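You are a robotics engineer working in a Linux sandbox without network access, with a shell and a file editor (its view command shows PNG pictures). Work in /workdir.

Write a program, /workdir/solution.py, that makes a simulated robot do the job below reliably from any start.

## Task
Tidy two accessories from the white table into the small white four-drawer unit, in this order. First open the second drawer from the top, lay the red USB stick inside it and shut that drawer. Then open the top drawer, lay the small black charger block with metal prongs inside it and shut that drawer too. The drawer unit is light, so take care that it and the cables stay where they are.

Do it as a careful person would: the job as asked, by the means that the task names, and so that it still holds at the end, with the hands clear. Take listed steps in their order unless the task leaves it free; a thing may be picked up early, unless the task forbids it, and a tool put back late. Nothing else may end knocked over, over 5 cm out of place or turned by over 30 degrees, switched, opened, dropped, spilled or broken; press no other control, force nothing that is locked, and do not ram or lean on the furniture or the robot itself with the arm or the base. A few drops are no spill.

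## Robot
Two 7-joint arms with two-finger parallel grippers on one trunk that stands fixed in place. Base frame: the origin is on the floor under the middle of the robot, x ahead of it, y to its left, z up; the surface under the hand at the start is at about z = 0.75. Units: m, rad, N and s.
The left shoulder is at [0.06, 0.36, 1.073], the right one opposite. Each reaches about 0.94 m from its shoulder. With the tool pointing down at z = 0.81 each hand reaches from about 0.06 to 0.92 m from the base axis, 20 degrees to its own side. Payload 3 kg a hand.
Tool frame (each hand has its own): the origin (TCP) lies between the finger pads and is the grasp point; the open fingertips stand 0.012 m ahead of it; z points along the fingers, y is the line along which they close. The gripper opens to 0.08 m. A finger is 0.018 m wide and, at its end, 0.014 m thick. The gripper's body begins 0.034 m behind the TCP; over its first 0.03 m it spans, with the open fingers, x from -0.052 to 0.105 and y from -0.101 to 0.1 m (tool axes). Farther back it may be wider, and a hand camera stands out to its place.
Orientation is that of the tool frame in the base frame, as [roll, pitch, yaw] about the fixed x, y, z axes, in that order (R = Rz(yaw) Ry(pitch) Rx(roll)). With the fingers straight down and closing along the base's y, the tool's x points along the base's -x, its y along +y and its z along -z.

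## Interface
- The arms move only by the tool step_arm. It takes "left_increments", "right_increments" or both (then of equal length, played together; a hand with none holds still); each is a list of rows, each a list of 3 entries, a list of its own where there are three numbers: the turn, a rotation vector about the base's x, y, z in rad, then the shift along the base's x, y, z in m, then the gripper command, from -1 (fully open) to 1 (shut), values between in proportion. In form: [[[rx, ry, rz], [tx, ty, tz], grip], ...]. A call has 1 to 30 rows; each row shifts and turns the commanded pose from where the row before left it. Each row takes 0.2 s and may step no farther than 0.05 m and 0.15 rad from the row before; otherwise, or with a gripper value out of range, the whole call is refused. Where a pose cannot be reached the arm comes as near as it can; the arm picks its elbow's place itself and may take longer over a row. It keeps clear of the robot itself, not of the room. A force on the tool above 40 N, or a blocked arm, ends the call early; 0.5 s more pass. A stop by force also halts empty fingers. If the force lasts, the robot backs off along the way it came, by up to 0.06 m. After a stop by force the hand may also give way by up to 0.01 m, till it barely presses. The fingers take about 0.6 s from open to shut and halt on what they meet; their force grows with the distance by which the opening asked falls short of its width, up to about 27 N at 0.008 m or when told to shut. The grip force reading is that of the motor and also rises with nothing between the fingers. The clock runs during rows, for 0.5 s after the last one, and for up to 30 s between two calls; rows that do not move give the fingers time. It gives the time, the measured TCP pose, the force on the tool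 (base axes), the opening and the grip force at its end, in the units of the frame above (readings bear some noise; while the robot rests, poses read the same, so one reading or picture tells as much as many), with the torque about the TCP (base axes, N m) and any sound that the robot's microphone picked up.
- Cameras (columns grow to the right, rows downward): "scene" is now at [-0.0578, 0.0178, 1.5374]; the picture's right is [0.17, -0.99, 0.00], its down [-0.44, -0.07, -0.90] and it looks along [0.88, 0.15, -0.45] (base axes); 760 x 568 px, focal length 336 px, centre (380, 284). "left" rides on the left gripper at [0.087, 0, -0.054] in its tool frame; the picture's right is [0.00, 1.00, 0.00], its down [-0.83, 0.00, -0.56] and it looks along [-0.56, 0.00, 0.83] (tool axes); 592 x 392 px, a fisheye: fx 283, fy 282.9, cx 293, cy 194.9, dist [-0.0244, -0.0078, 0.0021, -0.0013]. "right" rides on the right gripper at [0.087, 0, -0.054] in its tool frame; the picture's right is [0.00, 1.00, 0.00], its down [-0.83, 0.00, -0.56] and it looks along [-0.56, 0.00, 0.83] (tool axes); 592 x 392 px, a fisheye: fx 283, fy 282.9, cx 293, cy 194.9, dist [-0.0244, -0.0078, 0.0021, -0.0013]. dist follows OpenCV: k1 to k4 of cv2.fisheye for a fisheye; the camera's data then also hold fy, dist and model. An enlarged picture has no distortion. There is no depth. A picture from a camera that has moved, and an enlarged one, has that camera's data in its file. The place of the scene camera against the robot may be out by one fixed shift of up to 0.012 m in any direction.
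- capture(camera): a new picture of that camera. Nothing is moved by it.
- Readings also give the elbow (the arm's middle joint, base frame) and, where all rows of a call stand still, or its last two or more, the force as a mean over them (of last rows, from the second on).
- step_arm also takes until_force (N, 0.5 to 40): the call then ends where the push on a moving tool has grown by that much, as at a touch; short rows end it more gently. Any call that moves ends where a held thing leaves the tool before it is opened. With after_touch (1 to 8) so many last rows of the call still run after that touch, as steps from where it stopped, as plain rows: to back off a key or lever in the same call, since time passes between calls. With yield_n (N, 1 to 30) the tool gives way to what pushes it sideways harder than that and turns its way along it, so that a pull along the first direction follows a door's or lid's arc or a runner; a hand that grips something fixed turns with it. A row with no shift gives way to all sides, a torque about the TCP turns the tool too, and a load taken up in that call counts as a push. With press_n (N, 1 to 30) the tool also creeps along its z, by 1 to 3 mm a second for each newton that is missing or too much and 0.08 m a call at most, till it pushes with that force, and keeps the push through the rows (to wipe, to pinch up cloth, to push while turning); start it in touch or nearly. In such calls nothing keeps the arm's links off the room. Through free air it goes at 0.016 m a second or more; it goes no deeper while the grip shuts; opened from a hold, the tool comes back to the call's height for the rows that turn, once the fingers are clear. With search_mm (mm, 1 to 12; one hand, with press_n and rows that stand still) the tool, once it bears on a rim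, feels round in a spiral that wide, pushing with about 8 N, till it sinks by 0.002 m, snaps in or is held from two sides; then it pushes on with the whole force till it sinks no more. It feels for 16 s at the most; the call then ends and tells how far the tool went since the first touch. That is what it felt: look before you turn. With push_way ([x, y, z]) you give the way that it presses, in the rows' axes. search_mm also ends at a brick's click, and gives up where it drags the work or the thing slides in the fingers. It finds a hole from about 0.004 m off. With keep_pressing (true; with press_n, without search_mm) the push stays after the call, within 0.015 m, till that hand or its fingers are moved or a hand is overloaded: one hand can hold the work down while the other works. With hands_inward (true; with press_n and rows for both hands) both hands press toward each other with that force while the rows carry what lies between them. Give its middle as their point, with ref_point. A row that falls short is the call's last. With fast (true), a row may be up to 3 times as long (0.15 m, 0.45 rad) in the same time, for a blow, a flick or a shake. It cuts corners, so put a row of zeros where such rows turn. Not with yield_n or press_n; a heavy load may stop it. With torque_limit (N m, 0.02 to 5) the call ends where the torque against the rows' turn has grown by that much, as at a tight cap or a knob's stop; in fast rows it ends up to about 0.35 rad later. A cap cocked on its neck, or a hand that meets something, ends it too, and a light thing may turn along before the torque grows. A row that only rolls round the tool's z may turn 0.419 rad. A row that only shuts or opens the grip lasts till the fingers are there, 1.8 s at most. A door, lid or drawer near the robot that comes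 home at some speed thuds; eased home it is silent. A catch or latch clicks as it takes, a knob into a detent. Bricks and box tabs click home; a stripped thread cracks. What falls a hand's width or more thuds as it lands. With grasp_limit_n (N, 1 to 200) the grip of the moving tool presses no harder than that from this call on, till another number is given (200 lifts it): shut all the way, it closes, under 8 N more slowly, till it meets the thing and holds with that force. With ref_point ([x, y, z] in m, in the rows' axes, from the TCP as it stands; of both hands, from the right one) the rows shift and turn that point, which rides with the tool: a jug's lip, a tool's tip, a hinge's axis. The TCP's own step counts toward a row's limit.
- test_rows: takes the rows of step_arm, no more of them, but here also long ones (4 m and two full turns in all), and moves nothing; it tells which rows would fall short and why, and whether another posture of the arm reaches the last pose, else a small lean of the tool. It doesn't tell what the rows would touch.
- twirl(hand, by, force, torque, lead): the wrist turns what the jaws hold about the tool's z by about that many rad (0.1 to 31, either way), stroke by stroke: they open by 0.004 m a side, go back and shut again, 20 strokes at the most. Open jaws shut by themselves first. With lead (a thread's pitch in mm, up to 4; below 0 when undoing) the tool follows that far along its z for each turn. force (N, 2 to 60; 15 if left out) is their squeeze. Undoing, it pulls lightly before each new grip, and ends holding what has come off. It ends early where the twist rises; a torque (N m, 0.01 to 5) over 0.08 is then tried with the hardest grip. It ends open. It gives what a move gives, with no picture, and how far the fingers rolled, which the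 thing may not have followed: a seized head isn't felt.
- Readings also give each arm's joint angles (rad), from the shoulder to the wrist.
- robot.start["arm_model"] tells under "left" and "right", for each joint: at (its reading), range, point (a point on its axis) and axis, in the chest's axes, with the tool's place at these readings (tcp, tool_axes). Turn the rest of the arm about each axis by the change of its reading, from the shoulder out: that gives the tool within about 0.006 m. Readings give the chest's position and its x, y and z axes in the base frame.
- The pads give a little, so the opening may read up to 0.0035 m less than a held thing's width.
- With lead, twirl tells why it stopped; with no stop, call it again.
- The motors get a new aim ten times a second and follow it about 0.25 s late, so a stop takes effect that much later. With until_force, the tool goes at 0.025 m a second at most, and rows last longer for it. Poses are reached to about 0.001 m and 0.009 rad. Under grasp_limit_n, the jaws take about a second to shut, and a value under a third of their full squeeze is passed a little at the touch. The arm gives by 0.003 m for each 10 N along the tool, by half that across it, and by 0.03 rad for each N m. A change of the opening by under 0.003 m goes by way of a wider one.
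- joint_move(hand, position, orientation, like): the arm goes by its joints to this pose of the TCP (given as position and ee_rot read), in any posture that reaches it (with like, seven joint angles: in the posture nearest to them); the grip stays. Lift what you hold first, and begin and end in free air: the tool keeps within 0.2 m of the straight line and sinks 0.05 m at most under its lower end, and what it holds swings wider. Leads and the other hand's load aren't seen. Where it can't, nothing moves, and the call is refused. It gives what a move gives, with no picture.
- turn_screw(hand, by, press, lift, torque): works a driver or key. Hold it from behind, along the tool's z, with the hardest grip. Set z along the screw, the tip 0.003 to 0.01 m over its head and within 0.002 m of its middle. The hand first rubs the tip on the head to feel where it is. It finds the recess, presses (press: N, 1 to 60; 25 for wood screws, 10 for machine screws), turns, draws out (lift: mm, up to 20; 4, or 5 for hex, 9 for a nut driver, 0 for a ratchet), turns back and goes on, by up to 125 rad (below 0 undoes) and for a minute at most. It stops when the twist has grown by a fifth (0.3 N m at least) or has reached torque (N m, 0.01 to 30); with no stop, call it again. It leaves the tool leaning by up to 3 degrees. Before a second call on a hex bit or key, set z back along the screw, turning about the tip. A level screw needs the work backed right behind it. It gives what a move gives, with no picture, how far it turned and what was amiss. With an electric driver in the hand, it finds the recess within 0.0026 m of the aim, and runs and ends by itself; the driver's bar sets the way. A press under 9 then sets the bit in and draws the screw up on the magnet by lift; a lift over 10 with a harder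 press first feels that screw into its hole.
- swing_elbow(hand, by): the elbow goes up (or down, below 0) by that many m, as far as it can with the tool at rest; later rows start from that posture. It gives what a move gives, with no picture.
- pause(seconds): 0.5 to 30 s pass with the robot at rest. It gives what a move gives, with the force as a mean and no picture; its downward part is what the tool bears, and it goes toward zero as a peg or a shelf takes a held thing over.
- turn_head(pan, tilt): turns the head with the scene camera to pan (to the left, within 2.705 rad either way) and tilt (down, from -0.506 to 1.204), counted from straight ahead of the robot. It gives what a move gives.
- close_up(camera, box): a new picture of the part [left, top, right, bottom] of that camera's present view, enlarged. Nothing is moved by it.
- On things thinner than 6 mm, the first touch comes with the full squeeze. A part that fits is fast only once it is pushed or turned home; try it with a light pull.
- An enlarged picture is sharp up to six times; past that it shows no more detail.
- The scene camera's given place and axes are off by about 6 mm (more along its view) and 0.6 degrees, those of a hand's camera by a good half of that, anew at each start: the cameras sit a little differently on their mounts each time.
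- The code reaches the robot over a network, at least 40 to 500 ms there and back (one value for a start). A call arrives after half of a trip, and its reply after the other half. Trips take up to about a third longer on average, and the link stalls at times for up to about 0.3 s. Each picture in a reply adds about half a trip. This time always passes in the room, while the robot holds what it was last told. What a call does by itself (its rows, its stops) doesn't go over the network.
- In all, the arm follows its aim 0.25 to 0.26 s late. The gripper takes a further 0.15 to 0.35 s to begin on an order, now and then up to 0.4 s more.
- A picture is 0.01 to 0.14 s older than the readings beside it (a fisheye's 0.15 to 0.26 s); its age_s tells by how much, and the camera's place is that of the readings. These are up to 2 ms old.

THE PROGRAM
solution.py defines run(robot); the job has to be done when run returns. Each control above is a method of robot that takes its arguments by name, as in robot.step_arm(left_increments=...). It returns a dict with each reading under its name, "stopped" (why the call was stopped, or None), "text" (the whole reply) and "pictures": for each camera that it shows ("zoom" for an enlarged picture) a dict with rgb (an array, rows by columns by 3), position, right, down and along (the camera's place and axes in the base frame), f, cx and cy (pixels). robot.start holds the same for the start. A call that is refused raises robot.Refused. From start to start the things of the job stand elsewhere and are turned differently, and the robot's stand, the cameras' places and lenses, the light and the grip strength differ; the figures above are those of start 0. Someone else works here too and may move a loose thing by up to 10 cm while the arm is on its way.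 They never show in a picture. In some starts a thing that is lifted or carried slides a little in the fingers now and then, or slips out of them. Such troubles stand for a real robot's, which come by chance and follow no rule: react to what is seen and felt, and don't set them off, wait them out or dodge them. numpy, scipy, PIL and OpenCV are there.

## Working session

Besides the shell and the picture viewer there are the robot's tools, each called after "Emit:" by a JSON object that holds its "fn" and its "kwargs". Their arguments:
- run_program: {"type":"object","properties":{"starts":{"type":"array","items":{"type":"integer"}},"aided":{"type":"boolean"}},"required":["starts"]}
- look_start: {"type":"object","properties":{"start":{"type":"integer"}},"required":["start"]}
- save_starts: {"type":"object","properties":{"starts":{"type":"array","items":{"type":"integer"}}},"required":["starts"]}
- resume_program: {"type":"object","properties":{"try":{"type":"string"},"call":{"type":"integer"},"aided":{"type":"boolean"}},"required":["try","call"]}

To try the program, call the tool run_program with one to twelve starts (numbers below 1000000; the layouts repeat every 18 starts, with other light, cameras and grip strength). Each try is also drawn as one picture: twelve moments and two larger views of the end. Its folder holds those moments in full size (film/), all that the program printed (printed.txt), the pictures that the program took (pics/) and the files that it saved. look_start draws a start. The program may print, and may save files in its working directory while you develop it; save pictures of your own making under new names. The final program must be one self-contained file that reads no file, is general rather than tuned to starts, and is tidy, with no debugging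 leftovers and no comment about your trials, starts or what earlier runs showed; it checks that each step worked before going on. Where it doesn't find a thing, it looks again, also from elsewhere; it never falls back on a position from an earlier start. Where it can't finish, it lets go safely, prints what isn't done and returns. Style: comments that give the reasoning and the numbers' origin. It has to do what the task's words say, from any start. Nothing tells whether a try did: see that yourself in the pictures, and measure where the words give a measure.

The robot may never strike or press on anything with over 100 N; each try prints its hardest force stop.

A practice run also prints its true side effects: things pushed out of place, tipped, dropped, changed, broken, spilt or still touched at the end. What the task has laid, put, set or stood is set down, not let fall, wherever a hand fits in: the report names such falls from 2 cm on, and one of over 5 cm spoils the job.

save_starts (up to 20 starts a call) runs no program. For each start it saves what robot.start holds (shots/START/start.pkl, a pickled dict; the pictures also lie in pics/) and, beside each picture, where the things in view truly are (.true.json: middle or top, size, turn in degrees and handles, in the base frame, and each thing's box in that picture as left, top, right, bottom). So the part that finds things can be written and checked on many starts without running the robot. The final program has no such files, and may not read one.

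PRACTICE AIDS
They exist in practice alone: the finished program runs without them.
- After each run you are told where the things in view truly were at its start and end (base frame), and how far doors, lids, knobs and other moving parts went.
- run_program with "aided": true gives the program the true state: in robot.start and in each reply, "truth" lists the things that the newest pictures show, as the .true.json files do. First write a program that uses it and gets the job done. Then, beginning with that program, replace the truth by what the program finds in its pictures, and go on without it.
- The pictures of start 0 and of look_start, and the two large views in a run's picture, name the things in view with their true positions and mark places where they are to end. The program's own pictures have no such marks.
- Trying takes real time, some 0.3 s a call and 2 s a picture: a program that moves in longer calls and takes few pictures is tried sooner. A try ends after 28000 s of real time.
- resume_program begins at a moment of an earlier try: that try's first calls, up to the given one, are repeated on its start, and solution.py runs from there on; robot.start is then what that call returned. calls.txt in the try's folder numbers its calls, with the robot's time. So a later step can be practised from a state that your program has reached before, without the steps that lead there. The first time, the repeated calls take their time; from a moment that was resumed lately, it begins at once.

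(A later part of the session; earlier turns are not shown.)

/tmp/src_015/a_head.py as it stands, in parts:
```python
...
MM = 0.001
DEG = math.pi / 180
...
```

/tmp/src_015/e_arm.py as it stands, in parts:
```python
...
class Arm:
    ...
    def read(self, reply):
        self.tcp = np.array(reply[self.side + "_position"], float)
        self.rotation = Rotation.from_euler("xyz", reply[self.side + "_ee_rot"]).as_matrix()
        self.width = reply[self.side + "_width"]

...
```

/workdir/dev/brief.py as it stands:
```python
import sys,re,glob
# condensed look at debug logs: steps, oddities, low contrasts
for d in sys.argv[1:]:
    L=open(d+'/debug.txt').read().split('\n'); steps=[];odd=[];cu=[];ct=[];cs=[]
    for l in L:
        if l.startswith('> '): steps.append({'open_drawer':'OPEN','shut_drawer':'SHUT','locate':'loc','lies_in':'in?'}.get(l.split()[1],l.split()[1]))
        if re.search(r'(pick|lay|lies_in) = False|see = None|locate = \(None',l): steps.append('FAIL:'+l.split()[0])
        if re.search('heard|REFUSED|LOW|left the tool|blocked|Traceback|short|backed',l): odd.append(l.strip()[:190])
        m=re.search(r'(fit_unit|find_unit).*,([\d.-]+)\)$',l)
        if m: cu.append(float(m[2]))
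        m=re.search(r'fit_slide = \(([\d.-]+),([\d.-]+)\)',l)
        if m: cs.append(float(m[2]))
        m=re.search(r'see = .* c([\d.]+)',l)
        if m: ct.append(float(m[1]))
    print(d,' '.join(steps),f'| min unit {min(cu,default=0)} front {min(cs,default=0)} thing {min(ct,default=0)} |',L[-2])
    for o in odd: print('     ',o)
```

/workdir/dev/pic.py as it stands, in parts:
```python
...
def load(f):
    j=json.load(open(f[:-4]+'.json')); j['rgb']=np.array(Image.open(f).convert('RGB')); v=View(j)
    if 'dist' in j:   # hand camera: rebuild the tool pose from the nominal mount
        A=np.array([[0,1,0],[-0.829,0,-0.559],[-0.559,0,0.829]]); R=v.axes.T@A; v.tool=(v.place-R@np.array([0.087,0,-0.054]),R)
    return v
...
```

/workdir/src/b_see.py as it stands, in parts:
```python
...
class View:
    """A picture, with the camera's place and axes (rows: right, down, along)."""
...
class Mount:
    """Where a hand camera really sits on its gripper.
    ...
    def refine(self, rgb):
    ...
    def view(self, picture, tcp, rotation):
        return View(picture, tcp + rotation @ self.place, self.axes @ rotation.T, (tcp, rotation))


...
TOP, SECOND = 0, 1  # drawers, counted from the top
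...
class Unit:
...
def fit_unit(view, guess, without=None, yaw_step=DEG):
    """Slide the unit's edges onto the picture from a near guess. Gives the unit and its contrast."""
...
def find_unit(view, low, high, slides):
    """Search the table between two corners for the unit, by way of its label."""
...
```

Emit:
{"fn": "run_program", "kwargs": {"starts": [0,1,2,3,5,9,12,14,21,23], "aided": true}}

```text
start 0: the program ran to its end; ended at 475 s after 175 calls; force stops 0; side effects: none; picture: runs/017_start0/film.png
truly, at the start (base frame, m): second mini drawer middle [0.982, -0.056, 0.874], slid to 0.0 (shut 0.0, open 0.15); usb stick middle [0.901, -0.208, 0.754], turned 137.0 degrees; top mini drawer middle [0.982, -0.056, 0.927], slid to 0.0 (shut 0.0, open 0.15); plug charger middle [0.8, 0.07, 0.762], turned -90.0 degrees; thin white cable usb-c plug middle [0.577, 0.008, 0.753], turned 4.0 degrees; grey cable middle [0.589, -0.171, 0.753]; grey cable usb-a plug middle [0.616, -0.029, 0.754], turned -88.0 degrees; beige cable usb-a plug middle [0.603, -0.312, 0.754], turned 132.0 degrees; thin white cable middle [0.61, -0.043, 0.752]; ivory cable middle [0.652, -0.202, 0.752]; beige cable usb-c plug middle [0.677, -0.297, 0.753], turned -104.0 degrees; ivory cable usb-c plug middle [0.681, -0.051, 0.753], turned 27.0 degrees; thick white cable usb-c plug middle [0.697, -0.27, 0.753], turned -42.0 degrees
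truly, at the end (base frame, m): second mini drawer middle [0.98, -0.057, 0.874], slid to 0.0 (shut 0.0, open 0.15); top mini drawer middle [0.98, -0.057, 0.927], slid to -0.0 (shut 0.0, open 0.15); plug charger middle [1.001, -0.06, 0.929], turned -36.0 degrees; drawer top [0.975, -0.057, 0.917], turned -90.0 degrees; beige cable usb-a plug middle [0.603, -0.312, 0.754], turned 132.0 degrees
truly, parts that move: second mini drawer slides from 0 (shut) to 150 (open) mm: 0 at the start, 0 to 139.3 on the way, 0 at the end; top mini drawer slides from 0 (shut) to 150 (open) mm: 0 at the start, 0 to 138.6 on the way, -0 at the end; third mini drawer slides from 0 (shut) to 150 (open) mm: 0 at the start, 0 to 0 on the way, 0 at the end; bottom mini drawer slides from 0 (shut) to 150 (open) mm: 0 at the start, 0 to 0.1 on the way, 0.1 at the end
The USB stick is in the second drawer, the charger in the top one, and both are shut.

start 1: the program ran to its end; ended at 512 s after 175 calls; force stops 0; side effects: none; picture: runs/017_start1/film.png
truly, at the start (base frame, m): second mini drawer middle [0.982, -0.006, 0.874], slid to 0.0 (shut 0.0, open 0.15); usb stick middle [0.887, -0.143, 0.754], turned -27.0 degrees; top mini drawer middle [0.982, -0.006, 0.927], slid to 0.0 (shut 0.0, open 0.15); plug charger middle [0.8, 0.12, 0.762], turned -90.0 degrees; thin white cable usb-c plug middle [0.577, 0.058, 0.753], turned 4.0 degrees; beige cable usb-a plug middle [0.603, -0.262, 0.754], turned 132.0 degrees; grey cable usb-a plug middle [0.616, 0.021, 0.754], turned -88.0 degrees; thin white cable middle [0.61, 0.007, 0.752]; grey cable middle [0.589, -0.121, 0.753]; beige cable usb-c plug middle [0.677, -0.247, 0.753], turned -104.0 degrees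; ivory cable middle [0.652, -0.152, 0.752]; thick white cable usb-c plug middle [0.697, -0.22, 0.753], turned -42.0 degrees; beige cable middle [0.694, -0.334, 0.753]; ivory cable usb-c plug middle [0.681, -0.001, 0.753], turned 27.0 degrees; thick white cable usb-a plug middle [0.719, -0.331, 0.754], turned -88.0 degrees; ivory cable usb-a plug middle [0.739, -0.252, 0.754], turned -106.0 degrees
truly, at the end (base frame, m): second mini drawer middle [0.98, -0.007, 0.874], slid to 0.0 (shut 0.0, open 0.15); usb stick middle [0.964, -0.009, 0.869], turned 25.0 degrees; top mini drawer middle [0.98, -0.007, 0.927], slid to -0.0 (shut 0.0, open 0.15); plug charger middle [0.981, -0.003, 0.929], turned -36.0 degrees; drawer top [0.976, -0.007, 0.917], turned -90.0 degrees; beige cable usb-a plug middle [0.603, -0.262, 0.754], turned 132.0 degrees
truly, parts that move: second mini drawer slides from 0 (shut) to 150 (open) mm: 0 at the start, 0 to 138.5 on the way, 0 at the end; top mini drawer slides from 0 (shut) to 150 (open) mm: 0 at the start, 0 to 139 on the way, -0 at the end; third mini drawer slides from 0 (shut) to 150 (open) mm: 0 at the start, 0 to 0 on the way, 0 at the end; bottom mini drawer slides from 0 (shut) to 150 (open) mm: 0 at the start, 0 to 0.2 on the way, 0.1 at the end
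The USB stick is in the second drawer, the charger in the top one, and both are shut.

start 2: the program ran to its end; ended at 392 s after 161 calls; force stops 0; side effects: none; picture: runs/017_start2/film.png
truly, at the start (base frame, m): second mini drawer middle [0.932, 0.043, 0.874], slid to 0.0 (shut 0.0, open 0.15); usb stick middle [0.954, -0.257, 0.754], turned 72.0 degrees; top mini drawer middle [0.932, 0.043, 0.927], slid to 0.0 (shut 0.0, open 0.15); plug charger middle [0.75, 0.17, 0.762], turned -90.0 degrees; beige cable usb-c plug middle [0.627, -0.197, 0.753], turned -104.0 degrees; ivory cable usb-a plug middle [0.689, -0.202, 0.754], turned -106.0 degrees; thick white cable usb-c plug middle [0.647, -0.17, 0.753], turned -42.0 degrees; thick white cable usb-a plug middle [0.669, -0.281, 0.754], turned -88.0 degrees; beige cable middle [0.644, -0.284, 0.753]; thick white cable middle [0.704, -0.266, 0.754]; beige cable usb-a plug middle [0.553, -0.212, 0.754], turned 132.0 degrees; ivory cable middle [0.601, -0.103, 0.752]; grey cable middle [0.539, -0.071, 0.753]; grey cable usb-c plug middle [0.677, -0.021, 0.753], turned 131.0 degrees; thin white cable usb-c plug middle [0.527, 0.108, 0.753], turned 4.0 degrees; grey cable usb-a plug middle [0.566, 0.071, 0.754], turned -89.0 degrees
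truly, at the end (base frame, m): second mini drawer middle [0.929, 0.044, 0.874], slid to 0.0 (shut 0.0, open 0.15); usb stick middle [0.904, 0.036, 0.869], turned 29.0 degrees; top mini drawer middle [0.928, 0.044, 0.927], slid to 0.0011 (shut 0.0, open 0.15); plug charger middle [0.91, 0.06, 0.929], turned -41.0 degrees; beige cable usb-a plug middle [0.553, -0.212, 0.754], turned 132.0 degrees
truly, parts that move: second mini drawer slides from 0 (shut) to 150 (open) mm: 0 at the start, 0 to 138.1 on the way, 0 at the end; top mini drawer slides from 0 (shut) to 150 (open) mm: 0 at the start, 0 to 138.8 on the way, 1.1 at the end; third mini drawer slides from 0 (shut) to 150 (open) mm: 0 at the start, 0 to 0.1 on the way, 0.1 at the end; bottom mini drawer slides from 0 (shut) to 150 (open) mm: 0 at the start, 0 to 0.6 on the way, 0.6 at the end
The USB stick is in the second drawer, the charger in the top one, and both are shut.

start 3: the program ran to its end; ended at 430 s after 170 calls; force stops 0; side effects: none; picture: runs/017_start3/film.png
truly, at the start (base frame, m): second mini drawer middle [0.982, -0.006, 0.874], slid to 0.0 (shut 0.0, open 0.15); usb stick middle [0.898, -0.354, 0.754], turned 55.0 degrees; top mini drawer middle [0.982, -0.006, 0.927], slid to 0.0 (shut 0.0, open 0.15); plug charger middle [0.8, 0.12, 0.762], turned -90.0 degrees; thin white cable usb-c plug middle [0.577, 0.058, 0.753], turned 4.0 degrees; grey cable usb-a plug middle [0.616, 0.021, 0.754], turned -88.0 degrees; thin white cable middle [0.61, 0.007, 0.752]; ivory cable usb-c plug middle [0.681, -0.001, 0.753], turned 27.0 degrees; thin white cable usb-a plug middle [0.761, 0.025, 0.754], turned 177.0 degrees; beige cable usb-a plug middle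 [0.603, -0.262, 0.754], turned 132.0 degrees; beige cable usb-c plug middle [0.677, -0.247, 0.753], turned -104.0 degrees; beige cable middle [0.694, -0.334, 0.753]; grey cable usb-c plug middle [0.727, -0.071, 0.753], turned 131.0 degrees; thick white cable usb-c plug middle [0.697, -0.22, 0.753], turned -42.0 degrees
truly, at the end (base frame, m): second mini drawer middle [0.981, -0.006, 0.874], slid to 0.0 (shut 0.0, open 0.15); top mini drawer middle [0.981, -0.006, 0.927], slid to -0.0 (shut 0.0, open 0.15); plug charger middle [0.94, -0.009, 0.929], turned 162.0 degrees; drawer top [0.977, -0.006, 0.917], turned -90.0 degrees; beige cable usb-a plug middle [0.603, -0.262, 0.754], turned 132.0 degrees
truly, parts that move: second mini drawer slides from 0 (shut) to 150 (open) mm: 0 at the start, 0 to 141.2 on the way, 0 at the end; top mini drawer slides from 0 (shut) to 150 (open) mm: 0 at the start, 0 to 139.3 on the way, -0 at the end; third mini drawer slides from 0 (shut) to 150 (open) mm: 0 at the start, 0 to 0 on the way, 0 at the end; bottom mini drawer slides from 0 (shut) to 150 (open) mm: 0 at the start, 0 to 0 on the way, 0 at the end
The USB stick is in the second drawer, the charger in the top one, and both are shut.

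start 5: the program ran to its end; ended at 330 s after 146 calls; force stops 0; side effects: none; picture: runs/017_start5/film.png
truly, at the start (base frame, m): second mini drawer middle [0.932, 0.043, 0.874], slid to 0.0 (shut 0.0, open 0.15); usb stick middle [0.906, -0.356, 0.754], turned 7.0 degrees; top mini drawer middle [0.932, 0.043, 0.927], slid to 0.0 (shut 0.0, open 0.15); plug charger middle [0.75, 0.17, 0.762], turned -90.0 degrees; beige cable usb-a plug middle [0.553, -0.212, 0.754], turned 132.0 degrees; beige cable usb-c plug middle [0.627, -0.197, 0.753], turned -104.0 degrees; thick white cable usb-c plug middle [0.647, -0.17, 0.753], turned -42.0 degrees; ivory cable middle [0.601, -0.103, 0.752]; grey cable middle [0.539, -0.071, 0.753]; beige cable middle [0.644, -0.284, 0.753]; ivory cable usb-a plug middle [0.689, -0.202, 0.754], turned -106.0 degrees; thick white cable usb-a plug middle [0.669, -0.281, 0.754], turned -88.0 degrees; thick white cable middle [0.704, -0.266, 0.754]; grey cable usb-c plug middle [0.677, -0.021, 0.753], turned 131.0 degrees; thin white cable middle [0.56, 0.057, 0.752]; ivory cable usb-c plug middle [0.631, 0.049, 0.753], turned 27.0 degrees
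truly, at the end (base frame, m): second mini drawer middle [0.93, 0.044, 0.874], slid to 0.0 (shut 0.0, open 0.15); usb stick middle [0.901, 0.037, 0.869], turned 30.0 degrees; top mini drawer middle [0.929, 0.044, 0.927], slid to 0.0006 (shut 0.0, open 0.15); plug charger middle [0.911, 0.079, 0.929], turned -47.0 degrees; beige cable usb-a plug middle [0.553, -0.212, 0.754], turned 132.0 degrees; beige cable middle [0.644, -0.284, 0.753]
truly, parts that move: second mini drawer slides from 0 (shut) to 150 (open) mm: 0 at the start, 0 to 139.4 on the way, 0 at the end; top mini drawer slides from 0 (shut) to 150 (open) mm: 0 at the start, 0 to 138.8 on the way, 0.6 at the end; third mini drawer slides from 0 (shut) to 150 (open) mm: 0 at the start, 0 to 0 on the way, 0 at the end; bottom mini drawer slides from 0 (shut) to 150 (open) mm: 0 at the start, 0 to 0.1 on the way, 0.1 at the end; station power switch turns from -12 (shut) to 12 (open) degrees: -12 at the start, -12 to -12 on the way, -12 at the end
The USB stick is in the second drawer, the charger in the top one, and both are shut.

start 9: the program ran to its end; ended at 427 s after 175 calls; force stops 0; side effects: none; picture: runs/017_start9/film.png
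truly, at the start (base frame, m): second mini drawer middle [0.982, -0.007, 0.874], slid to 0.0 (shut 0.0, open 0.15); usb stick middle [0.91, -0.168, 0.754], turned -131.0 degrees; top mini drawer middle [0.982, -0.007, 0.927], slid to 0.0 (shut 0.0, open 0.15); plug charger middle [0.8, 0.12, 0.762], turned -90.0 degrees; thin white cable usb-c plug middle [0.577, 0.058, 0.753], turned 4.0 degrees; beige cable usb-a plug middle [0.603, -0.262, 0.754], turned 132.0 degrees; beige cable usb-c plug middle [0.677, -0.247, 0.753], turned -104.0 degrees; ivory cable middle [0.651, -0.153, 0.752]; thick white cable usb-c plug middle [0.697, -0.22, 0.753], turned -42.0 degrees; grey cable usb-a plug middle [0.616, 0.021, 0.754], turned -89.0 degrees; grey cable middle [0.589, -0.121, 0.753]; ivory cable usb-a plug middle [0.739, -0.252, 0.754], turned -106.0 degrees; thin white cable middle [0.61, 0.007, 0.752]; beige cable middle [0.694, -0.334, 0.753]; thick white cable usb-a plug middle [0.719, -0.331, 0.754], turned -88.0 degrees; ivory cable usb-c plug middle [0.681, -0.001, 0.753], turned 27.0 degrees
truly, at the end (base frame, m): second mini drawer middle [0.98, -0.006, 0.874], slid to 0.0 (shut 0.0, open 0.15); usb stick middle [0.944, -0.017, 0.869], turned -155.0 degrees; top mini drawer middle [0.98, -0.006, 0.927], slid to -0.0 (shut 0.0, open 0.15); plug charger middle [0.956, -0.021, 0.929], turned 43.0 degrees; drawer top [0.976, -0.006, 0.917], turned -91.0 degrees; beige cable usb-a plug middle [0.603, -0.262, 0.754], turned 132.0 degrees
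truly, parts that move: second mini drawer slides from 0 (shut) to 150 (open) mm: 0 at the start, 0 to 139 on the way, 0 at the end; top mini drawer slides from 0 (shut) to 150 (open) mm: 0 at the start, 0 to 137.3 on the way, -0 at the end; third mini drawer slides from 0 (shut) to 150 (open) mm: 0 at the start, 0 to 0.1 on the way, 0.1 at the end; bottom mini drawer slides from 0 (shut) to 150 (open) mm: 0 at the start, 0 to 0.2 on the way, 0.2 at the end
The USB stick is in the second drawer, the charger in the top one, and both are shut.

start 12: the program ran to its end; ended at 634 s after 234 calls; force stops 0; side effects: cable a was pushed out of place; charger was dropped, not set down; plug charger was let fall 20 cm into its place; picture: runs/017_start12/film.png
truly, at the start (base frame, m): second mini drawer middle [0.982, 0.093, 0.874], slid to 0.0 (shut 0.0, open 0.15); usb stick middle [0.891, -0.248, 0.754], turned -121.0 degrees; top mini drawer middle [0.982, 0.093, 0.927], slid to 0.0 (shut 0.0, open 0.15); plug charger middle [0.8, 0.22, 0.762], turned -90.0 degrees; thin white cable usb-c plug middle [0.577, 0.158, 0.753], turned 4.0 degrees; grey cable usb-a plug middle [0.616, 0.121, 0.754], turned -89.0 degrees; thin white cable middle [0.61, 0.107, 0.752]; ivory cable usb-c plug middle [0.681, 0.099, 0.753], turned 27.0 degrees; thin white cable usb-a plug middle [0.761, 0.125, 0.754], turned 177.0 degrees; beige cable usb-a plug middle [0.603, -0.162, 0.754], turned 132.0 degrees; beige cable usb-c plug middle [0.677, -0.147, 0.753], turned -104.0 degrees; thick white cable usb-c plug middle [0.697, -0.12, 0.753], turned -42.0 degrees; beige cable middle [0.694, -0.234, 0.753]; ivory cable middle [0.651, -0.053, 0.752]; thick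 white cable usb-a plug middle [0.719, -0.231, 0.754], turned -88.0 degrees; grey cable middle [0.589, -0.021, 0.753]
truly, at the end (base frame, m): second mini drawer middle [0.98, 0.094, 0.874], slid to 0.0 (shut 0.0, open 0.15); usb stick middle [0.938, 0.077, 0.869], turned -159.0 degrees; top mini drawer middle [0.98, 0.094, 0.927], slid to -0.0 (shut 0.0, open 0.15); plug charger middle [0.823, 0.122, 0.762], turned -17.0 degrees; thin white cable usb-a plug middle [0.53, 0.159, 0.756], turned -65.0 degrees; thin white cable usb-c plug middle [0.577, 0.158, 0.753], turned 4.0 degrees
truly, parts that move: second mini drawer slides from 0 (shut) to 150 (open) mm: 0 at the start, 0 to 139.3 on the way, 0 at the end; top mini drawer slides from 0 (shut) to 150 (open) mm: 0 at the start, 0 to 137.7 on the way, -0 at the end; third mini drawer slides from 0 (shut) to 150 (open) mm: 0 at the start, 0 to 0 on the way, 0 at the end; bottom mini drawer slides from 0 (shut) to 150 (open) mm: 0 at the start, 0 to 0.1 on the way, 0.1 at the end
The USB stick is in the second drawer, the charger in the top one, and both are shut.

start 14: the program ran to its end; ended at 797 s after 299 calls; force stops 0; side effects: none; picture: runs/017_start14/film.png
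truly, at the start (base frame, m): second mini drawer middle [0.932, 0.144, 0.874], slid to 0.0 (shut 0.0, open 0.15); usb stick middle [0.95, -0.213, 0.754], turned 118.0 degrees; top mini drawer middle [0.932, 0.144, 0.927], slid to 0.0 (shut 0.0, open 0.15); plug charger middle [0.75, 0.27, 0.762], turned -90.0 degrees; beige cable middle [0.644, -0.184, 0.753]; thick white cable usb-a plug middle [0.669, -0.181, 0.754], turned -88.0 degrees; thick white cable middle [0.704, -0.166, 0.754]; beige cable usb-c plug middle [0.627, -0.097, 0.753], turned -104.0 degrees; ivory cable usb-a plug middle [0.689, -0.102, 0.754], turned -106.0 degrees; beige cable usb-a plug middle [0.553, -0.112, 0.754], turned 132.0 degrees; thick white cable usb-c plug middle [0.647, -0.07, 0.753], turned -42.0 degrees; thin white cable usb-c plug middle [0.527, 0.208, 0.753], turned 4.0 degrees; grey cable usb-a plug middle [0.566, 0.171, 0.754], turned -88.0 degrees; ivory cable middle [0.602, -0.002, 0.752]; thin white cable middle [0.56, 0.157, 0.752]; ivory cable usb-c plug middle [0.631, 0.149, 0.753], turned 27.0 degrees
truly, at the end (base frame, m): second mini drawer middle [0.933, 0.143, 0.874], slid to 0.0 (shut 0.0, open 0.15); usb stick middle [0.895, 0.13, 0.869], turned -164.0 degrees; top mini drawer middle [0.933, 0.143, 0.927], slid to -0.0 (shut 0.0, open 0.15); plug charger middle [0.916, 0.131, 0.935], turned -7.0 degrees; thin white cable usb-c plug middle [0.527, 0.208, 0.753], turned 4.0 degrees; grey cable usb-a plug middle [0.566, 0.171, 0.754], turned -88.0 degrees; thin white cable middle [0.56, 0.157, 0.752]
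truly, parts that move: second mini drawer slides from 0 (shut) to 150 (open) mm: 0 at the start, 0 to 140.5 on the way, 0 at the end; top mini drawer slides from 0 (shut) to 150 (open) mm: 0 at the start, 0 to 139.9 on the way, -0 at the end; third mini drawer slides from 0 (shut) to 150 (open) mm: 0 at the start, 0 to 0 on the way, 0 at the end; bottom mini drawer slides from 0 (shut) to 150 (open) mm: 0 at the start, 0 to 0.1 on the way, 0 at the end; station power switch turns from -12 (shut) to 12 (open) degrees: -12 at the start, -12 to -12 on the way, -12 at the end
The USB stick is in the second drawer, the charger in the top one, and both are shut.

start 21: the program ran to its end; ended at 475 s after 196 calls; force stops 0; side effects: charger on the floor; charger was dropped, not set down; plug charger was let fall 20 cm into its place; picture: runs/017_start21/film.png
truly, at the start (base frame, m): second mini drawer middle [0.982, -0.006, 0.874], slid to 0.0 (shut 0.0, open 0.15); usb stick middle [0.898, -0.354, 0.754], turned 55.0 degrees; top mini drawer middle [0.982, -0.006, 0.927], slid to 0.0 (shut 0.0, open 0.15); plug charger middle [0.8, 0.12, 0.762], turned -90.0 degrees; beige cable usb-a plug middle [0.603, -0.262, 0.754], turned 132.0 degrees; beige cable middle [0.694, -0.334, 0.753]; beige cable usb-c plug middle [0.677, -0.247, 0.753], turned -104.0 degrees; thick white cable usb-a plug middle [0.719, -0.331, 0.754], turned -88.0 degrees; thick white cable usb-c plug middle [0.697, -0.22, 0.753], turned -42.0 degrees; thick white cable middle [0.754, -0.316, 0.754]; ivory cable usb-a plug middle [0.739, -0.252, 0.754], turned -106.0 degrees; ivory cable middle [0.652, -0.152, 0.752]; grey cable middle [0.589, -0.121, 0.753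]
truly, at the end (base frame, m): second mini drawer middle [0.98, -0.007, 0.874], slid to 0.0 (shut 0.0, open 0.15); top mini drawer middle [0.84, -0.007, 0.927], slid to 0.1399 (shut 0.0, open 0.15); plug charger middle [0.647, 0.177, 0.018], turned 96.0 degrees; drawer top [0.836, -0.007, 0.917], turned -90.0 degrees; thin white cable usb-a plug middle [0.761, 0.025, 0.754], turned 177.0 degrees; thin white cable usb-c plug middle [0.577, 0.058, 0.753], turned 4.0 degrees; grey cable usb-a plug middle [0.616, 0.021, 0.754], turned -88.0 degrees; ivory cable usb-c plug middle [0.681, -0.001, 0.753], turned 27.0 degrees; thin white cable middle [0.61, 0.007, 0.752]; mini drawer unit middle [0.999, -0.007, 0.864], turned -90.0 degrees; grey cable usb-c plug middle [0.727, -0.071, 0.753], turned 131.0 degrees; third mini drawer middle [0.98, -0.007, 0.822], slid to 0.0 (shut 0.0, open 0.15); bottom mini drawer middle [0.98, -0.007, 0.769], slid to 0.0 (shut 0.0, open 0.15); grey cable middle [0.589, -0.121, 0.753]; ivory cable middle [0.652, -0.152, 0.752]; beige cable usb-a plug middle [0.603, -0.262, 0.754], turned 132.0 degrees
truly, parts that move: second mini drawer slides from 0 (shut) to 150 (open) mm: 0 at the start, 0 to 137.5 on the way, 0 at the end; top mini drawer slides from 0 (shut) to 150 (open) mm: 0 at the start, 0 to 140 on the way, 139.9 at the end; third mini drawer slides from 0 (shut) to 150 (open) mm: 0 at the start, 0 to 0 on the way, 0 at the end; bottom mini drawer slides from 0 (shut) to 150 (open) mm: 0 at the start, 0 to 0 on the way, 0 at the end; station power switch turns from -12 (shut) to 12 (open) degrees: -12 at the start, -12 to -12 on the way, -12 at the end
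Trying to lay the charger in the top drawer: the left hand did not get to where it was sent (out of reach).
The left hand stays where it is: the left hand did not get to where it was sent (stopped in row 6 (left hand): the arm was blocked; the commanded pose is now the measured one).
Trying to lay the charger in the top drawer: the left hand did not get to where it was sent (stopped in row 3 (left hand): the arm was blocked; the commanded pose is now the measured one).
The left hand stays where it is: the left hand did not get to where it was sent (stopped in row 4 (left hand): the arm was blocked; the commanded pose is now the measured one).
Trying to lay the charger in the top drawer: the left hand did not get to where it was sent (stopped in row 3 (left hand): the arm was blocked; the commanded pose is now the measured one).
The left hand stays where it is: the left hand did not get to where it was sent (stopped in row 2 (left hand): the arm was blocked; the commanded pose is now the measured one).
The left hand stays where it is: the left hand did not get to where it was sent (stopped in row 2 (left hand): the arm was blocked; the commanded pose is now the measured one).
Not done: lay the charger in the top drawer; shut the top drawer; see that the second drawer has stayed shut.

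start 23: the program ran to its end; ended at 259 s after 118 calls; force stops 0; side effects: none; picture: runs/017_start23/film.png
truly, at the start (base frame, m): second mini drawer middle [0.932, 0.043, 0.874], slid to 0.0 (shut 0.0, open 0.15); usb stick middle [0.906, -0.356, 0.754], turned 7.0 degrees; top mini drawer middle [0.932, 0.043, 0.927], slid to 0.0 (shut 0.0, open 0.15); plug charger middle [0.75, 0.17, 0.762], turned -90.0 degrees; thin white cable usb-c plug middle [0.527, 0.108, 0.753], turned 4.0 degrees; grey cable usb-a plug middle [0.566, 0.071, 0.754], turned -89.0 degrees; thin white cable middle [0.56, 0.057, 0.752]; ivory cable usb-c plug middle [0.631, 0.049, 0.753], turned 27.0 degrees; thin white cable usb-a plug middle [0.711, 0.075, 0.754], turned 177.0 degrees; beige cable usb-a plug middle [0.553, -0.212, 0.754], turned 132.0 degrees; beige cable usb-c plug middle [0.627, -0.197, 0.753], turned -104.0 degrees; ivory cable middle [0.601, -0.103, 0.752]; thick white cable usb-c plug middle [0.647, -0.17, 0.753], turned -42.0 degrees; grey cable usb-c plug middle [0.677, -0.021, 0.753], turned 131.0 degrees; grey cable middle [0.539, -0.071, 0.753]; beige cable middle [0.644, -0.284, 0.753]
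truly, at the end (base frame, m): second mini drawer middle [0.932, 0.043, 0.874], slid to 0.0 (shut 0.0, open 0.15); usb stick middle [0.906, -0.356, 0.754], turned 7.0 degrees; top mini drawer middle [0.932, 0.043, 0.927], slid to 0.0 (shut 0.0, open 0.15); plug charger middle [0.75, 0.17, 0.762], turned -90.0 degrees; beige cable usb-a plug middle [0.553, -0.212, 0.754], turned 132.0 degrees; beige cable middle [0.644, -0.284, 0.753]
truly, parts that move: second mini drawer slides from 0 (shut) to 150 (open) mm: 0 at the start, 0 to 0 on the way, 0 at the end; top mini drawer slides from 0 (shut) to 150 (open) mm: 0 at the start, 0 to 0 on the way, 0 at the end; third mini drawer slides from 0 (shut) to 150 (open) mm: 0 at the start, 0 to 0 on the way, 0 at the end; bottom mini drawer slides from 0 (shut) to 150 (open) mm: 0 at the start, 0 to 0 on the way, 0 at the end; station power switch turns from -12 (shut) to 12 (open) degrees: -12 at the start, -12 to -12 on the way, -12 at the end
Trying to lay the USB stick in the second drawer: the drawer did not come open.
Trying to lay the USB stick in the second drawer: the drawer did not come open.
Trying to lay the USB stick in the second drawer: the drawer did not come open.
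Not done: lay the USB stick in the second drawer; shut the second drawer; lay the charger in the top drawer; shut the top drawer; see that the second drawer has stayed shut.
```

```bash
cd /workdir; python3 dev/brief.py runs/017_* | cut -c1-420 | grep -v "heard: thud$"; head -60 runs/017_start23/debug.txt | cut -c1-220
```

```text
runs/017_start0 loc slide loc OPEN loc pick lay FAIL:lay in? FAIL:lies_in loc slide loc pick lay in? SHUT loc OPEN loc pick lay FAIL:lay in? SHUT SHUT | min unit 0.701 front 1.097 thing 0.54 | calls 175 low 0.854 real 622
runs/017_start1 loc slide loc OPEN loc pick lay FAIL:lay in? FAIL:lies_in loc slide loc pick lay in? SHUT loc OPEN loc pick lay FAIL:lay in? SHUT SHUT | min unit 0.601 front 1.156 thing 0.52 | calls 175 low 0.849 real 635
runs/017_start12 loc OPEN loc pick lay FAIL:lay in? FAIL:lies_in loc SHUT loc slide loc OPEN loc pick lay in? SHUT loc OPEN loc pick FAIL:see FAIL:pick loc FAIL:see slide FAIL:see loc slide FAIL:see loc pick lay FAIL:lay in? SHUT SHUT | min unit 0.823 front 0.896 thing 0.27 | calls 234 low 0.843 real 778
runs/017_start14 loc slide loc OPEN loc pick lay FAIL:lay in? FAIL:lies_in loc FAIL:see FAIL:see SHUT loc slide loc OPEN loc pick lay in? SHUT loc OPEN loc pick lay FAIL:lay in? FAIL:lies_in loc SHUT loc slide loc OPEN loc pick lay in? SHUT SHUT | min unit 0.777 front 1.27 thing 0.23 | calls 299 low 0.793 real 937
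runs/017_start2 loc slide loc OPEN loc pick lay FAIL:lay in? FAIL:lies_in loc pick lay in? SHUT loc OPEN loc pick lay FAIL:lay in? SHUT SHUT | min unit 0.788 front 1.14 thing 0.49 | calls 161 low 0.814 real 513
runs/017_start21 loc OPEN loc pick lay FAIL:lay in? FAIL:lies_in loc slide loc pick lay in? SHUT loc OPEN loc pick lay FAIL:lay in? FAIL:lies_in loc FAIL:see FAIL:see FAIL:see FAIL:see FAIL:see FAIL:see FAIL:see FAIL:see FAIL:see FAIL:see FAIL:see FAIL:see FAIL:see FAIL:see loc loc | min unit 0.738 front 1.161 thing 0.52 | calls 196 low 0.765 real 623
      [60] r [ 827.  -123.8  776. ] w79.7 F[-0.7, -0.1, 0.5] ['until_force'] t153.9 LOW 0.766 stopped in row 9 (right hand): the force on the tool changed by as much as was asked; the commanded po
      [61] r [ 827.  -123.6  775.7] w79.6 F[0.1, -0.6, 3.1] ['press_n'] t155.0 LOW 0.765
      [138] l [802.9  96.  997.1] w43.8 F[0.3, -0.4, 0.2] [] t357.2  heard: thud, thud, thud, thud
      [190] l [ 847.1  142.2 1028.3] w79.8 F[0.5, 0.0, 0.1] [] t465.5  left hand out of reach, approached as far as the arm can: row 6 (row 6: joint 1 at its end (1 is at the shoulder); short by 0
      [191] l [ 726.3  192.1 1056.7] w79.8 F[0.3, -0.1, -0.1] [] t467.5  the left forearm leant on something, up to 53 N|hardest press of base, trunk or arm so far: 42 N|stopped in row 6 (left han
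      [192] l [ 723.1  177.5 1044.6] w79.8 F[-0.2, -0.8, 0.1] [] t469.6  the left forearm leant on something, up to 29 N|hardest press of base, trunk or arm so far: 42 N|stopped in row 3 (left han
      [193] l [ 706.1  182.4 1047.4] w79.8 F[-1.3, 0.3, -0.3] [] t470.9  the left forearm leant on something, up to 22 N|hardest press of base, trunk or arm so far: 42 N|stopped in row 4 (left han
      [194] l [ 712.   178.6 1028.9] w79.8 F[0.3, -0.4, 0.3] [] t472.3  the left forearm leant on something, up to 24 N|hardest press of base, trunk or arm so far: 42 N|stopped in row 3 (left hand
      [195] l [ 706.   176.2 1028.7] w79.8 F[-0.2, -0.4, 0.2] [] t473.4  the left forearm leant on something, up to 27 N|hardest press of base, trunk or arm so far: 42 N|stopped in row 2 (left han
      [196] l [ 703.4  175.7 1028.3] w79.8 F[-0.8, -0.2, -0.3] [] t474.4  the left forearm leant on something, up to 36 N|hardest press of base, trunk or arm so far: 42 N|stopped in row 2 (left ha
runs/017_start23 loc OPEN loc OPEN loc OPEN | min unit 0.45 front 0.595 thing 0.79 | calls 118 low 0.897 real 345
runs/017_start3 loc OPEN loc pick lay FAIL:lay in? SHUT loc OPEN loc pick lay FAIL:lay in? FAIL:lies_in loc slide FAIL:see loc slide FAIL:see loc pick lay in? SHUT SHUT | min unit 0.628 front 0.913 thing 0.51 | calls 170 low 0.866 real 587
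      [40] r [ 895.3 -358.5  765.3] w17.6 F[-0.2, -0.8, -0.8] ['grasp_limit_n'] t90.0  stopped in row 1 (right hand): the held thing left the tool; the commanded pose is now the measured one
runs/017_start5 loc OPEN loc pick lay FAIL:lay in? FAIL:lies_in loc pick lay in? SHUT loc OPEN loc pick lay FAIL:lay in? SHUT SHUT | min unit 0.813 front 1.395 thing 0.51 | calls 146 low 0.886 real 451
runs/017_start9 loc slide loc OPEN loc pick lay FAIL:lay in? FAIL:lies_in loc slide loc pick lay in? SHUT loc OPEN loc pick lay FAIL:lay in? SHUT SHUT | min unit 0.814 front 1.318 thing 0.56 | calls 175 low 0.854 real 554
      TRUE second 0.0
      TRUE usb [0.906, -0.356, 0.754] 7.0 0
      TRUE top 0.0
      TRUE plug [0.75, 0.17, 0.762] -90.0 0
   find_unit = (U[833.8  45.5 744.4] -0.4 {},1.159)
      TRUE mini [0.951, 0.043, 0.864] -90.0 0
   find_unit = (U[841.4  42.9 742.2] -6.4 {},0.450)
> locate (stick)
   find_things ()
   find_things (S[ 897.1 -352.2] 7deg w18 c0.72,S[ 897.2 -352.1] 7deg w18 c0.71)
   see = S[ 899.8 -357. ] 7deg w18 c0.80
   locate = (right,S[ 899.8 -357. ] 7deg w18 c0.80)
> open_drawer (1)
   fit_unit (U[833.3  42.1 748.7] -5.5 {},0.666)
   fit_slide = (0.012,0.595)
   [25] l [808.6  44.  889.6] w0.0 F[0.6, 0.6, 0.3] ['grasp_limit_n'] t55.4  
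   [26] l [808.6  44.  889.6] w28.1 F[-0.2, 0.3, 0.0] ['grasp_limit_n'] t57.8  
   fit_unit (U[827.9  44.8 750.9] -5.5 {1: 12.0},0.785)
   fit_slide = (-0.004,1.484)
   [33] l [809.1  46.2 892.9] w0.0 F[-0.7, -0.2, -0.1] ['grasp_limit_n'] t72.8  
   [34] l [809.1  46.2 892.9] w28.1 F[0.5, -0.6, -0.6] ['grasp_limit_n'] t75.0  
   fit_unit (U[827.9  44.8 750.9] -5.5 {1: np.float64(6.4)},0.846)
   fit_slide = (-0.004,1.380)
   [41] l [810.2  46.2 892.2] w0.0 F[-0.6, -0.6, -0.8] ['grasp_limit_n'] t89.0  
   [42] l [810.2  46.2 892.2] w28.2 F[-0.4, 0.0, 0.6] ['grasp_limit_n'] t91.2  
   fit_unit (U[828.1  44.7 751.1] -5.5 {1: np.float64(6.4)},0.858)
   fit_slide = (-0.004,1.326)
> locate (stick)
   see = S[ 899.6 -356.9] 8deg w18 c0.80
   locate = (right,S[ 899.6 -356.9] 8deg w18 c0.80)
> open_drawer (1)
   fit_unit (U[827.4  44.9 750.7] -5.5 {1: np.float64(6.5)},0.801)
   fit_slide = (-0.004,1.453)
   [60] l [809.9  46.  891.8] w0.0 F[0.1, -0.4, -0.3] ['grasp_limit_n'] t134.5  
   [61] l [809.9  46.  891.8] w28.2 F[-0.4, 0.8, 0.7] ['grasp_limit_n'] t136.7  
   fit_unit (U[827.9  44.7 750.8] -5.5 {1: np.float64(5.9)},0.811)
   fit_slide = (-0.004,1.477)
   [68] l [810.2  46.9 891.6] w0.6 F[0.3, 0.2, 0.5] ['grasp_limit_n'] t151.1  
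   [69] l [810.2  46.9 892. ] w28.5 F[0.0, -0.9, 0.4] ['grasp_limit_n'] t153.3  
   fit_unit (U[827.4  44.9 750.9] -5.5 {1: np.float64(6.4)},0.804)
   fit_slide = (-0.004,1.283)
   [76] l [809.9  45.5 891.7] w0.1 F[-0.1, -0.3, -0.1] ['grasp_limit_n'] t167.0  
   [77] l [809.9  45.5 891.7] w28.1 F[-0.1, 0.5, 0.7] ['grasp_limit_n'] t169.2  
   fit_unit (U[827.6  44.9 750.7] -5.5 {1: np.float64(5.9)},0.807)
   fit_slide = (-0.004,1.322)
> locate (stick)
   see = S[ 899.5 -357. ] 8deg w18 c0.79
   locate = (right,S[ 899.5 -357. ] 8deg w18 c0.79)
> open_drawer (1)
   fit_unit (U[828.1  44.6 750.9] -5.5 {1: np.float64(6.0)},0.812)
   fit_slide = (-0.004,1.406)
   [95] l [809.   46.5 892.1] w0.0 F[0.5, 0.7, 0.0] ['grasp_limit_n'] t211.8  
   [96] l [809.   46.5 892.1] w28.0 F[0.0, 0.7, 0.2] ['grasp_limit_n'] t214.2  
   fit_unit (U[827.7  44.8 750.8] -5.5 {1: np.float64(6.5)},0.809)
   fit_slide = (-0.004,1.343)
   [103] l [809.7  46.9 891.7] w0.1 F[-0.6, 0.4, 0.3] ['grasp_limit_n'] t228.1  
   [104] l [809.7  46.9 891.7] w28.0 F[-0.1, -0.4, -0.4] ['grasp_limit_n'] t230.3  
   fit_unit (U[828.2  44.9 751.2] -5.5 {1: np.float64(6.1)},0.812)
   fit_slide = (-0.004,1.456)
   [111] l [809.7  47.5 891.7] w0.6 F[-0.2, 0.4, 0.5] ['grasp_limit_n'] t243.9  
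```

```bash
cd /workdir; ls runs/017_start23/pics | head -30; cat dev/pic.py; cat dev/mkset.py; ls dev
```

```text
000_left.json
000_left.png
000_right.json
000_right.png
000_scene.json
000_scene.png
005_scene.json
005_scene.png
006_zoom.json
006_zoom.png
009_left.json
009_left.png
014_scene.json
014_scene.png
015_zoom.json
015_zoom.png
016_zoom.json
016_zoom.png
019_right.json
019_right.png
027_left.json
027_left.png
038_left.json
038_left.png
049_left.json
049_left.png
060_left.json
060_left.png
067_right.json
067_right.png
import json
from PIL import Image
exec(''.join(open(f'/workdir/src/{n}.py').read() for n in('a_head','b_see','c_things','d_plan')))
np.set_printoptions(precision=3,suppress=True,linewidth=200)
def load(f):
    j=json.load(open(f[:-4]+'.json')); j['rgb']=np.array(Image.open(f).convert('RGB')); v=View(j)
    if 'dist' in j:   # hand camera: rebuild the tool pose from the nominal mount
        A=np.array([[0,1,0],[-0.829,0,-0.559],[-0.559,0,0.829]]); R=v.axes.T@A; v.tool=(v.place-R@np.array([0.087,0,-0.054]),R)
    return v
def dataset(kind):
    import pickle
    for a,f,w,c in pickle.load(open('/workdir/dev/set.pkl','rb')):
        if a==kind: v=View.__new__(View); v.__dict__=w; yield f.split('runs/')[1].replace('/pics','')[:-4],v,c
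def tiles(ims,cols,out='/tmp/a.png'):
    h,w=ims[0].shape[:2]; M=np.zeros((h*math.ceil(len(ims)/cols),w*cols,3),np.uint8)
    for i,im in enumerate(ims): M[i//cols*h:i//cols*h+h,i%cols*w:i%cols*w+w]=im
    Image.fromarray(M).save(out)
def crop(v,p,s=None,k=3,n=150):
    u=v.pixels(p); r=0.055*283/np.linalg.norm(p-v.place); k=n/2/r
    A=np.array([[k,0,n/2-k*u[0]],[0,k,n/2-k*u[1]]]); im=cv2.warpAffine(v.rgb,A,(n,n),flags=cv2.INTER_CUBIC)
    im=(255*(im/255)**0.6).astype(np.uint8)
    if s is not None:
        for q in v.pixels(outline(v,s.pose[None],s.shape,s.thing.rounding,0)[0,0].reshape(-1,3)): cv2.circle(im,tuple(np.round(A@[*q,1]).astype(int)),0,(0,255,0),-1)
    return im
# dataset of calibrated hand-camera views of the charger on the table / things in drawers, from aided runs
import glob,re,pickle,sys
exec(open('/workdir/dev/pic.py').read())
out=[]
for d in sorted(glob.glob('/workdir/runs/01[1-9]_start*')+glob.glob('/workdir/runs/0[2-9]*_start*')):
    try: log=open(d+'/debug.txt').read()
    except: continue
    T=re.findall(r'TRUE plug \[(.*?)\] (\S+)',log)
    if not T or 'charger' not in log: continue
    c=np.array(eval(T[0][0])); yaw=float(T[0][1])*DEG; c=np.r_[c[:2]-0.01*along(yaw)[:2],.75]
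    U=re.findall(r'fit_unit \(U\[(.*?)\] (\S+) \{\}',log)[0]; U=np.r_[np.array(U[0].split(),float)*MM,float(U[1])*DEG]
    picked=False
    for side in ('left','right'):
        fs=sorted(glob.glob(f'{d}/pics/*_{side}.png')); V=[load(f) for f in fs]
        pic=lambda v:dict(rgb=v.rgb,position=v.place,right=v.axes[0],down=v.axes[1],along=v.axes[2],f=v.focal[0],fy=v.focal[1],cx=v.centre[0]+.5,cy=v.centre[1]+.5,dist=v.dist)
        m=Mount(pic(V[0]),*V[0].tool)
        if len(V)<2: continue
        for v in V[:4]: m.pictures.append(v.rgb)
        m.refine(m.pictures.pop()); laid=False
        for f,v in zip(fs[1:],V[1:]):
            t,R=v.tool; w=m.view(pic(v),t,R); pitch=math.asin(-R[2,2])/DEG
            if side=='right' and pitch>30 and t[2]<0.95 and t[1]<-0.1:
                S=[(np.array(eval(a)),float(b)*DEG) for a,b in re.findall(r'TRUE usb \[(.*?)\] (\S+)',log) if eval(a)[2]<0.7545]
                S=[np.r_[p[:2]-0.007*along(y)[:2],.75,y] for p,y in S]
                r=find_things(w,STICK,t[:2]-.2,t[:2]+.25)
                if r: out.append(('stick',f,w,min(S,key=lambda p:np.linalg.norm(p[:2]-r[0].place[:2]))))
                else: print('no stick',f)
                continue
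            if pitch<70: continue
            loc=Unit(U).local(t); indr=abs(loc[1])<0.03 and -0.14<loc[0]<-0.07 and t[2]>0.96
            if indr:
                dr=TOP if min(abs(t[2]-1.027),abs(t[2]-1.077))<0.0012+0.003 and side=='left' else SECOND
                out.append(('top' if dr==TOP else 'second',f,w,U)); laid|=dr==TOP
            elif not re.search('start28/pics/(169|171)',f) and side=='left' and not laid and np.linalg.norm((t-c)[:2])<0.2: out.append(('table',f,w,np.r_[c,yaw]))
for o in out: o[2].__dict__
pickle.dump([(a,f,w.__dict__,c) for a,f,w,c in out],open('/workdir/dev/set.pkl','wb'))
print({k:sum(o[0]==k for o in out) for k in('table','top','second','stick')})
brief.py
cal.py
data.py
fitmodel.py
ik.py
lib.py
mkset.py
model.pkl
mont.py
pic.py
prep.py
prep2.py
set.pkl
t_charger.py
t_plan.py
t_route.py
t_thing.py
t_unit.py
views.pkl
views2.pkl
vis.py
```

```bash
cd /workdir; cat > dev/mkunit.py <<'E'
# dataset of calibrated hand-camera views of the unit (measure_unit and inspect), with the true pose at that time
import glob,re,pickle,sys
exec(open('/workdir/dev/pic.py').read())
out=[]
for d in sorted(glob.glob('/workdir/runs/01[2-9]_start*')+glob.glob('/workdir/runs/0[2-9]*_start*')):
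    try: log=open(d+'/debug.txt').read()
    except: continue
    T=re.findall(r'TRUE mini \[(.*?)\] (\S+)',log)
    if not T: continue
    c=np.array(eval(T[0][0])); U=np.r_[c[0]-0.1225,c[1],.75,0]
    for side in ('left','right'):
        fs=sorted(glob.glob(f'{d}/pics/*_{side}.png'))[:5]; V=[load(f) for f in fs]
        pic=lambda v:dict(rgb=v.rgb,position=v.place,right=v.axes[0],down=v.axes[1],along=v.axes[2],f=v.focal[0],fy=v.focal[1],cx=v.centre[0]+.5,cy=v.centre[1]+.5,dist=v.dist)
        m=Mount(pic(V[0]),*V[0].tool); m.pictures.append(V[0].rgb)
        for f,v in zip(fs[1:],V[1:]):
            t,R=v.tool; pitch=math.asin(-R[2,2])/DEG
            kind='above' if abs(pitch-65)<2 and t[2]>1 and int(f.split('/')[-1][:3])<12 else 'front' if abs(pitch)<2 and abs(t[0]-U[0]+0.09)<0.02 else None
            if kind and not any(o[0]==kind and o[1].startswith(d+'/') for o in out):
                m.refine(v.rgb); out.append((kind,f,m.view(pic(v),t,R).__dict__,U))
            elif len(m.pictures)<4: m.pictures.append(v.rgb)
pickle.dump(out,open('/workdir/dev/unitset.pkl','wb')); print(len(out))
E
python3 dev/mkunit.py
cat > dev/t_unit2.py <<'E'
import pickle,time,sys
from multiprocessing import Pool
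exec(open('/workdir/dev/pic.py').read())
D=pickle.load(open('/workdir/dev/unitset.pkl','rb'))
def one(i):
    a,f,w,U=D[i]; v=View.__new__(View); v.__dict__=w; rng=np.random.default_rng(i); r=[]
    ref,c0=max((fit_unit(v,Unit(U+(0,0,0,y*DEG)),without=SECOND if a=='front' else None) for y in (0,)),key=lambda f:f[1])
    t=time.time()
    for k in range(4):
        if a=='above':
            near=U[:2]+rng.normal(0,0.01,2); u,c=find_unit(v,near-.12,near+.12,{})
        else:
            u,c=fit_unit(v,Unit(U+rng.normal(0,1,4)*(4*MM,3*MM,3*MM,3*DEG)),without=SECOND)
        r.append((c,u.pose))
    c,p=min(r,key=lambda r:r[0])
    return a,f[14:-4].replace('/pics',''),(ref.pose-U)/(MM,MM,MM,DEG),c0,(p-U)/(MM,MM,MM,DEG),c,(time.time()-t)/4
R=Pool().map(one,range(len(D)))
np.set_printoptions(precision=1)
for kind in ('above','front'):
    S=[r for r in R if r[0]==kind]
    print(kind,len(S),'ref err mean',np.mean([r[2] for r in S],0),'sd',np.std([r[2] for r in S],0),'contrast min/med',round(min(r[3] for r in S),2),round(np.median([r[3] for r in S]),2),'worst found sd',np.std([r[4] for r in S],0),'time',round(np.mean([r[6] for r in S]),2))
    bad=[r for r in S if r[5]<r[3]-0.08]; print('  bad',len(bad))
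    for r in bad[:14]: print('  ',r[1],r[2],round(r[3],2),'->',r[4],round(r[5],2))
E
nproc; time python3 dev/t_unit2.py
```

```text
78
2
above 46 ref err mean [ 1.   0.7 -0.2 -0.3] sd [1.1 0.9 1.  0.3] contrast min/med 0.59 0.79 worst found sd [3.1 0.9 1.  2.7] time 1.6
  bad 1
   014_start20/009_left [-0.4  0.8 -0.4 -0.6] 0.9 -> [20.6 -1.  -1.7 18. ] 0.38
front 32 ref err mean [ 1.2  0.1 -0.3 -0.3] sd [0.5 1.  0.7 0.2] contrast min/med 1.23 1.33 worst found sd [2.8 1.9 1.4 1.6] time 0.48
  bad 9
   012_start14/049_left [ 1.6 -0.3 -0.2 -0.4] 1.31 -> [ 1.5  8.8 -0.3 -1.8] 0.75
   014_start23/029_left [ 1.5  0.5 -0.7 -0.2] 1.45 -> [-2.3  0.8  0.3  5. ] 0.67
   014_start25/047_right [ 1.1  1.  -0.2 -0.2] 1.3 -> [ 9.8  2.   3.8 -0.9] 0.79
   015_start52/049_left [ 1.1 -2.  -0.4 -0.6] 1.38 -> [ 6.8 -3.7 -2.9 -3.2] 0.73
   016_start58/049_left [ 2.  -0.3 -0.5 -0.2] 1.37 -> [-2.8  0.8  0.6  5.7] 0.63
   016_start59/027_left [ 1.9 -0.1 -0.9 -0.1] 1.43 -> [-7.5  1.3 -5.2 -0.2] 0.8
   016_start60/048_right [ 1.   0.5  0.2 -0.2] 1.33 -> [-0.2 -0.7  0.2 -0. ] 1.16
   016_start64/048_left [ 1.1 -1.5 -0.6 -0.5] 1.36 -> [-4.1 -0.1  1.6  1.6] 0.76
   017_start23/027_left [ 1.   0.6 -1.1 -0.4] 1.33 -> [-2.7  1.6  0.1  2.2] 0.78
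real	3m18.410s
user	5m59.716s
sys	0m30.072s
```

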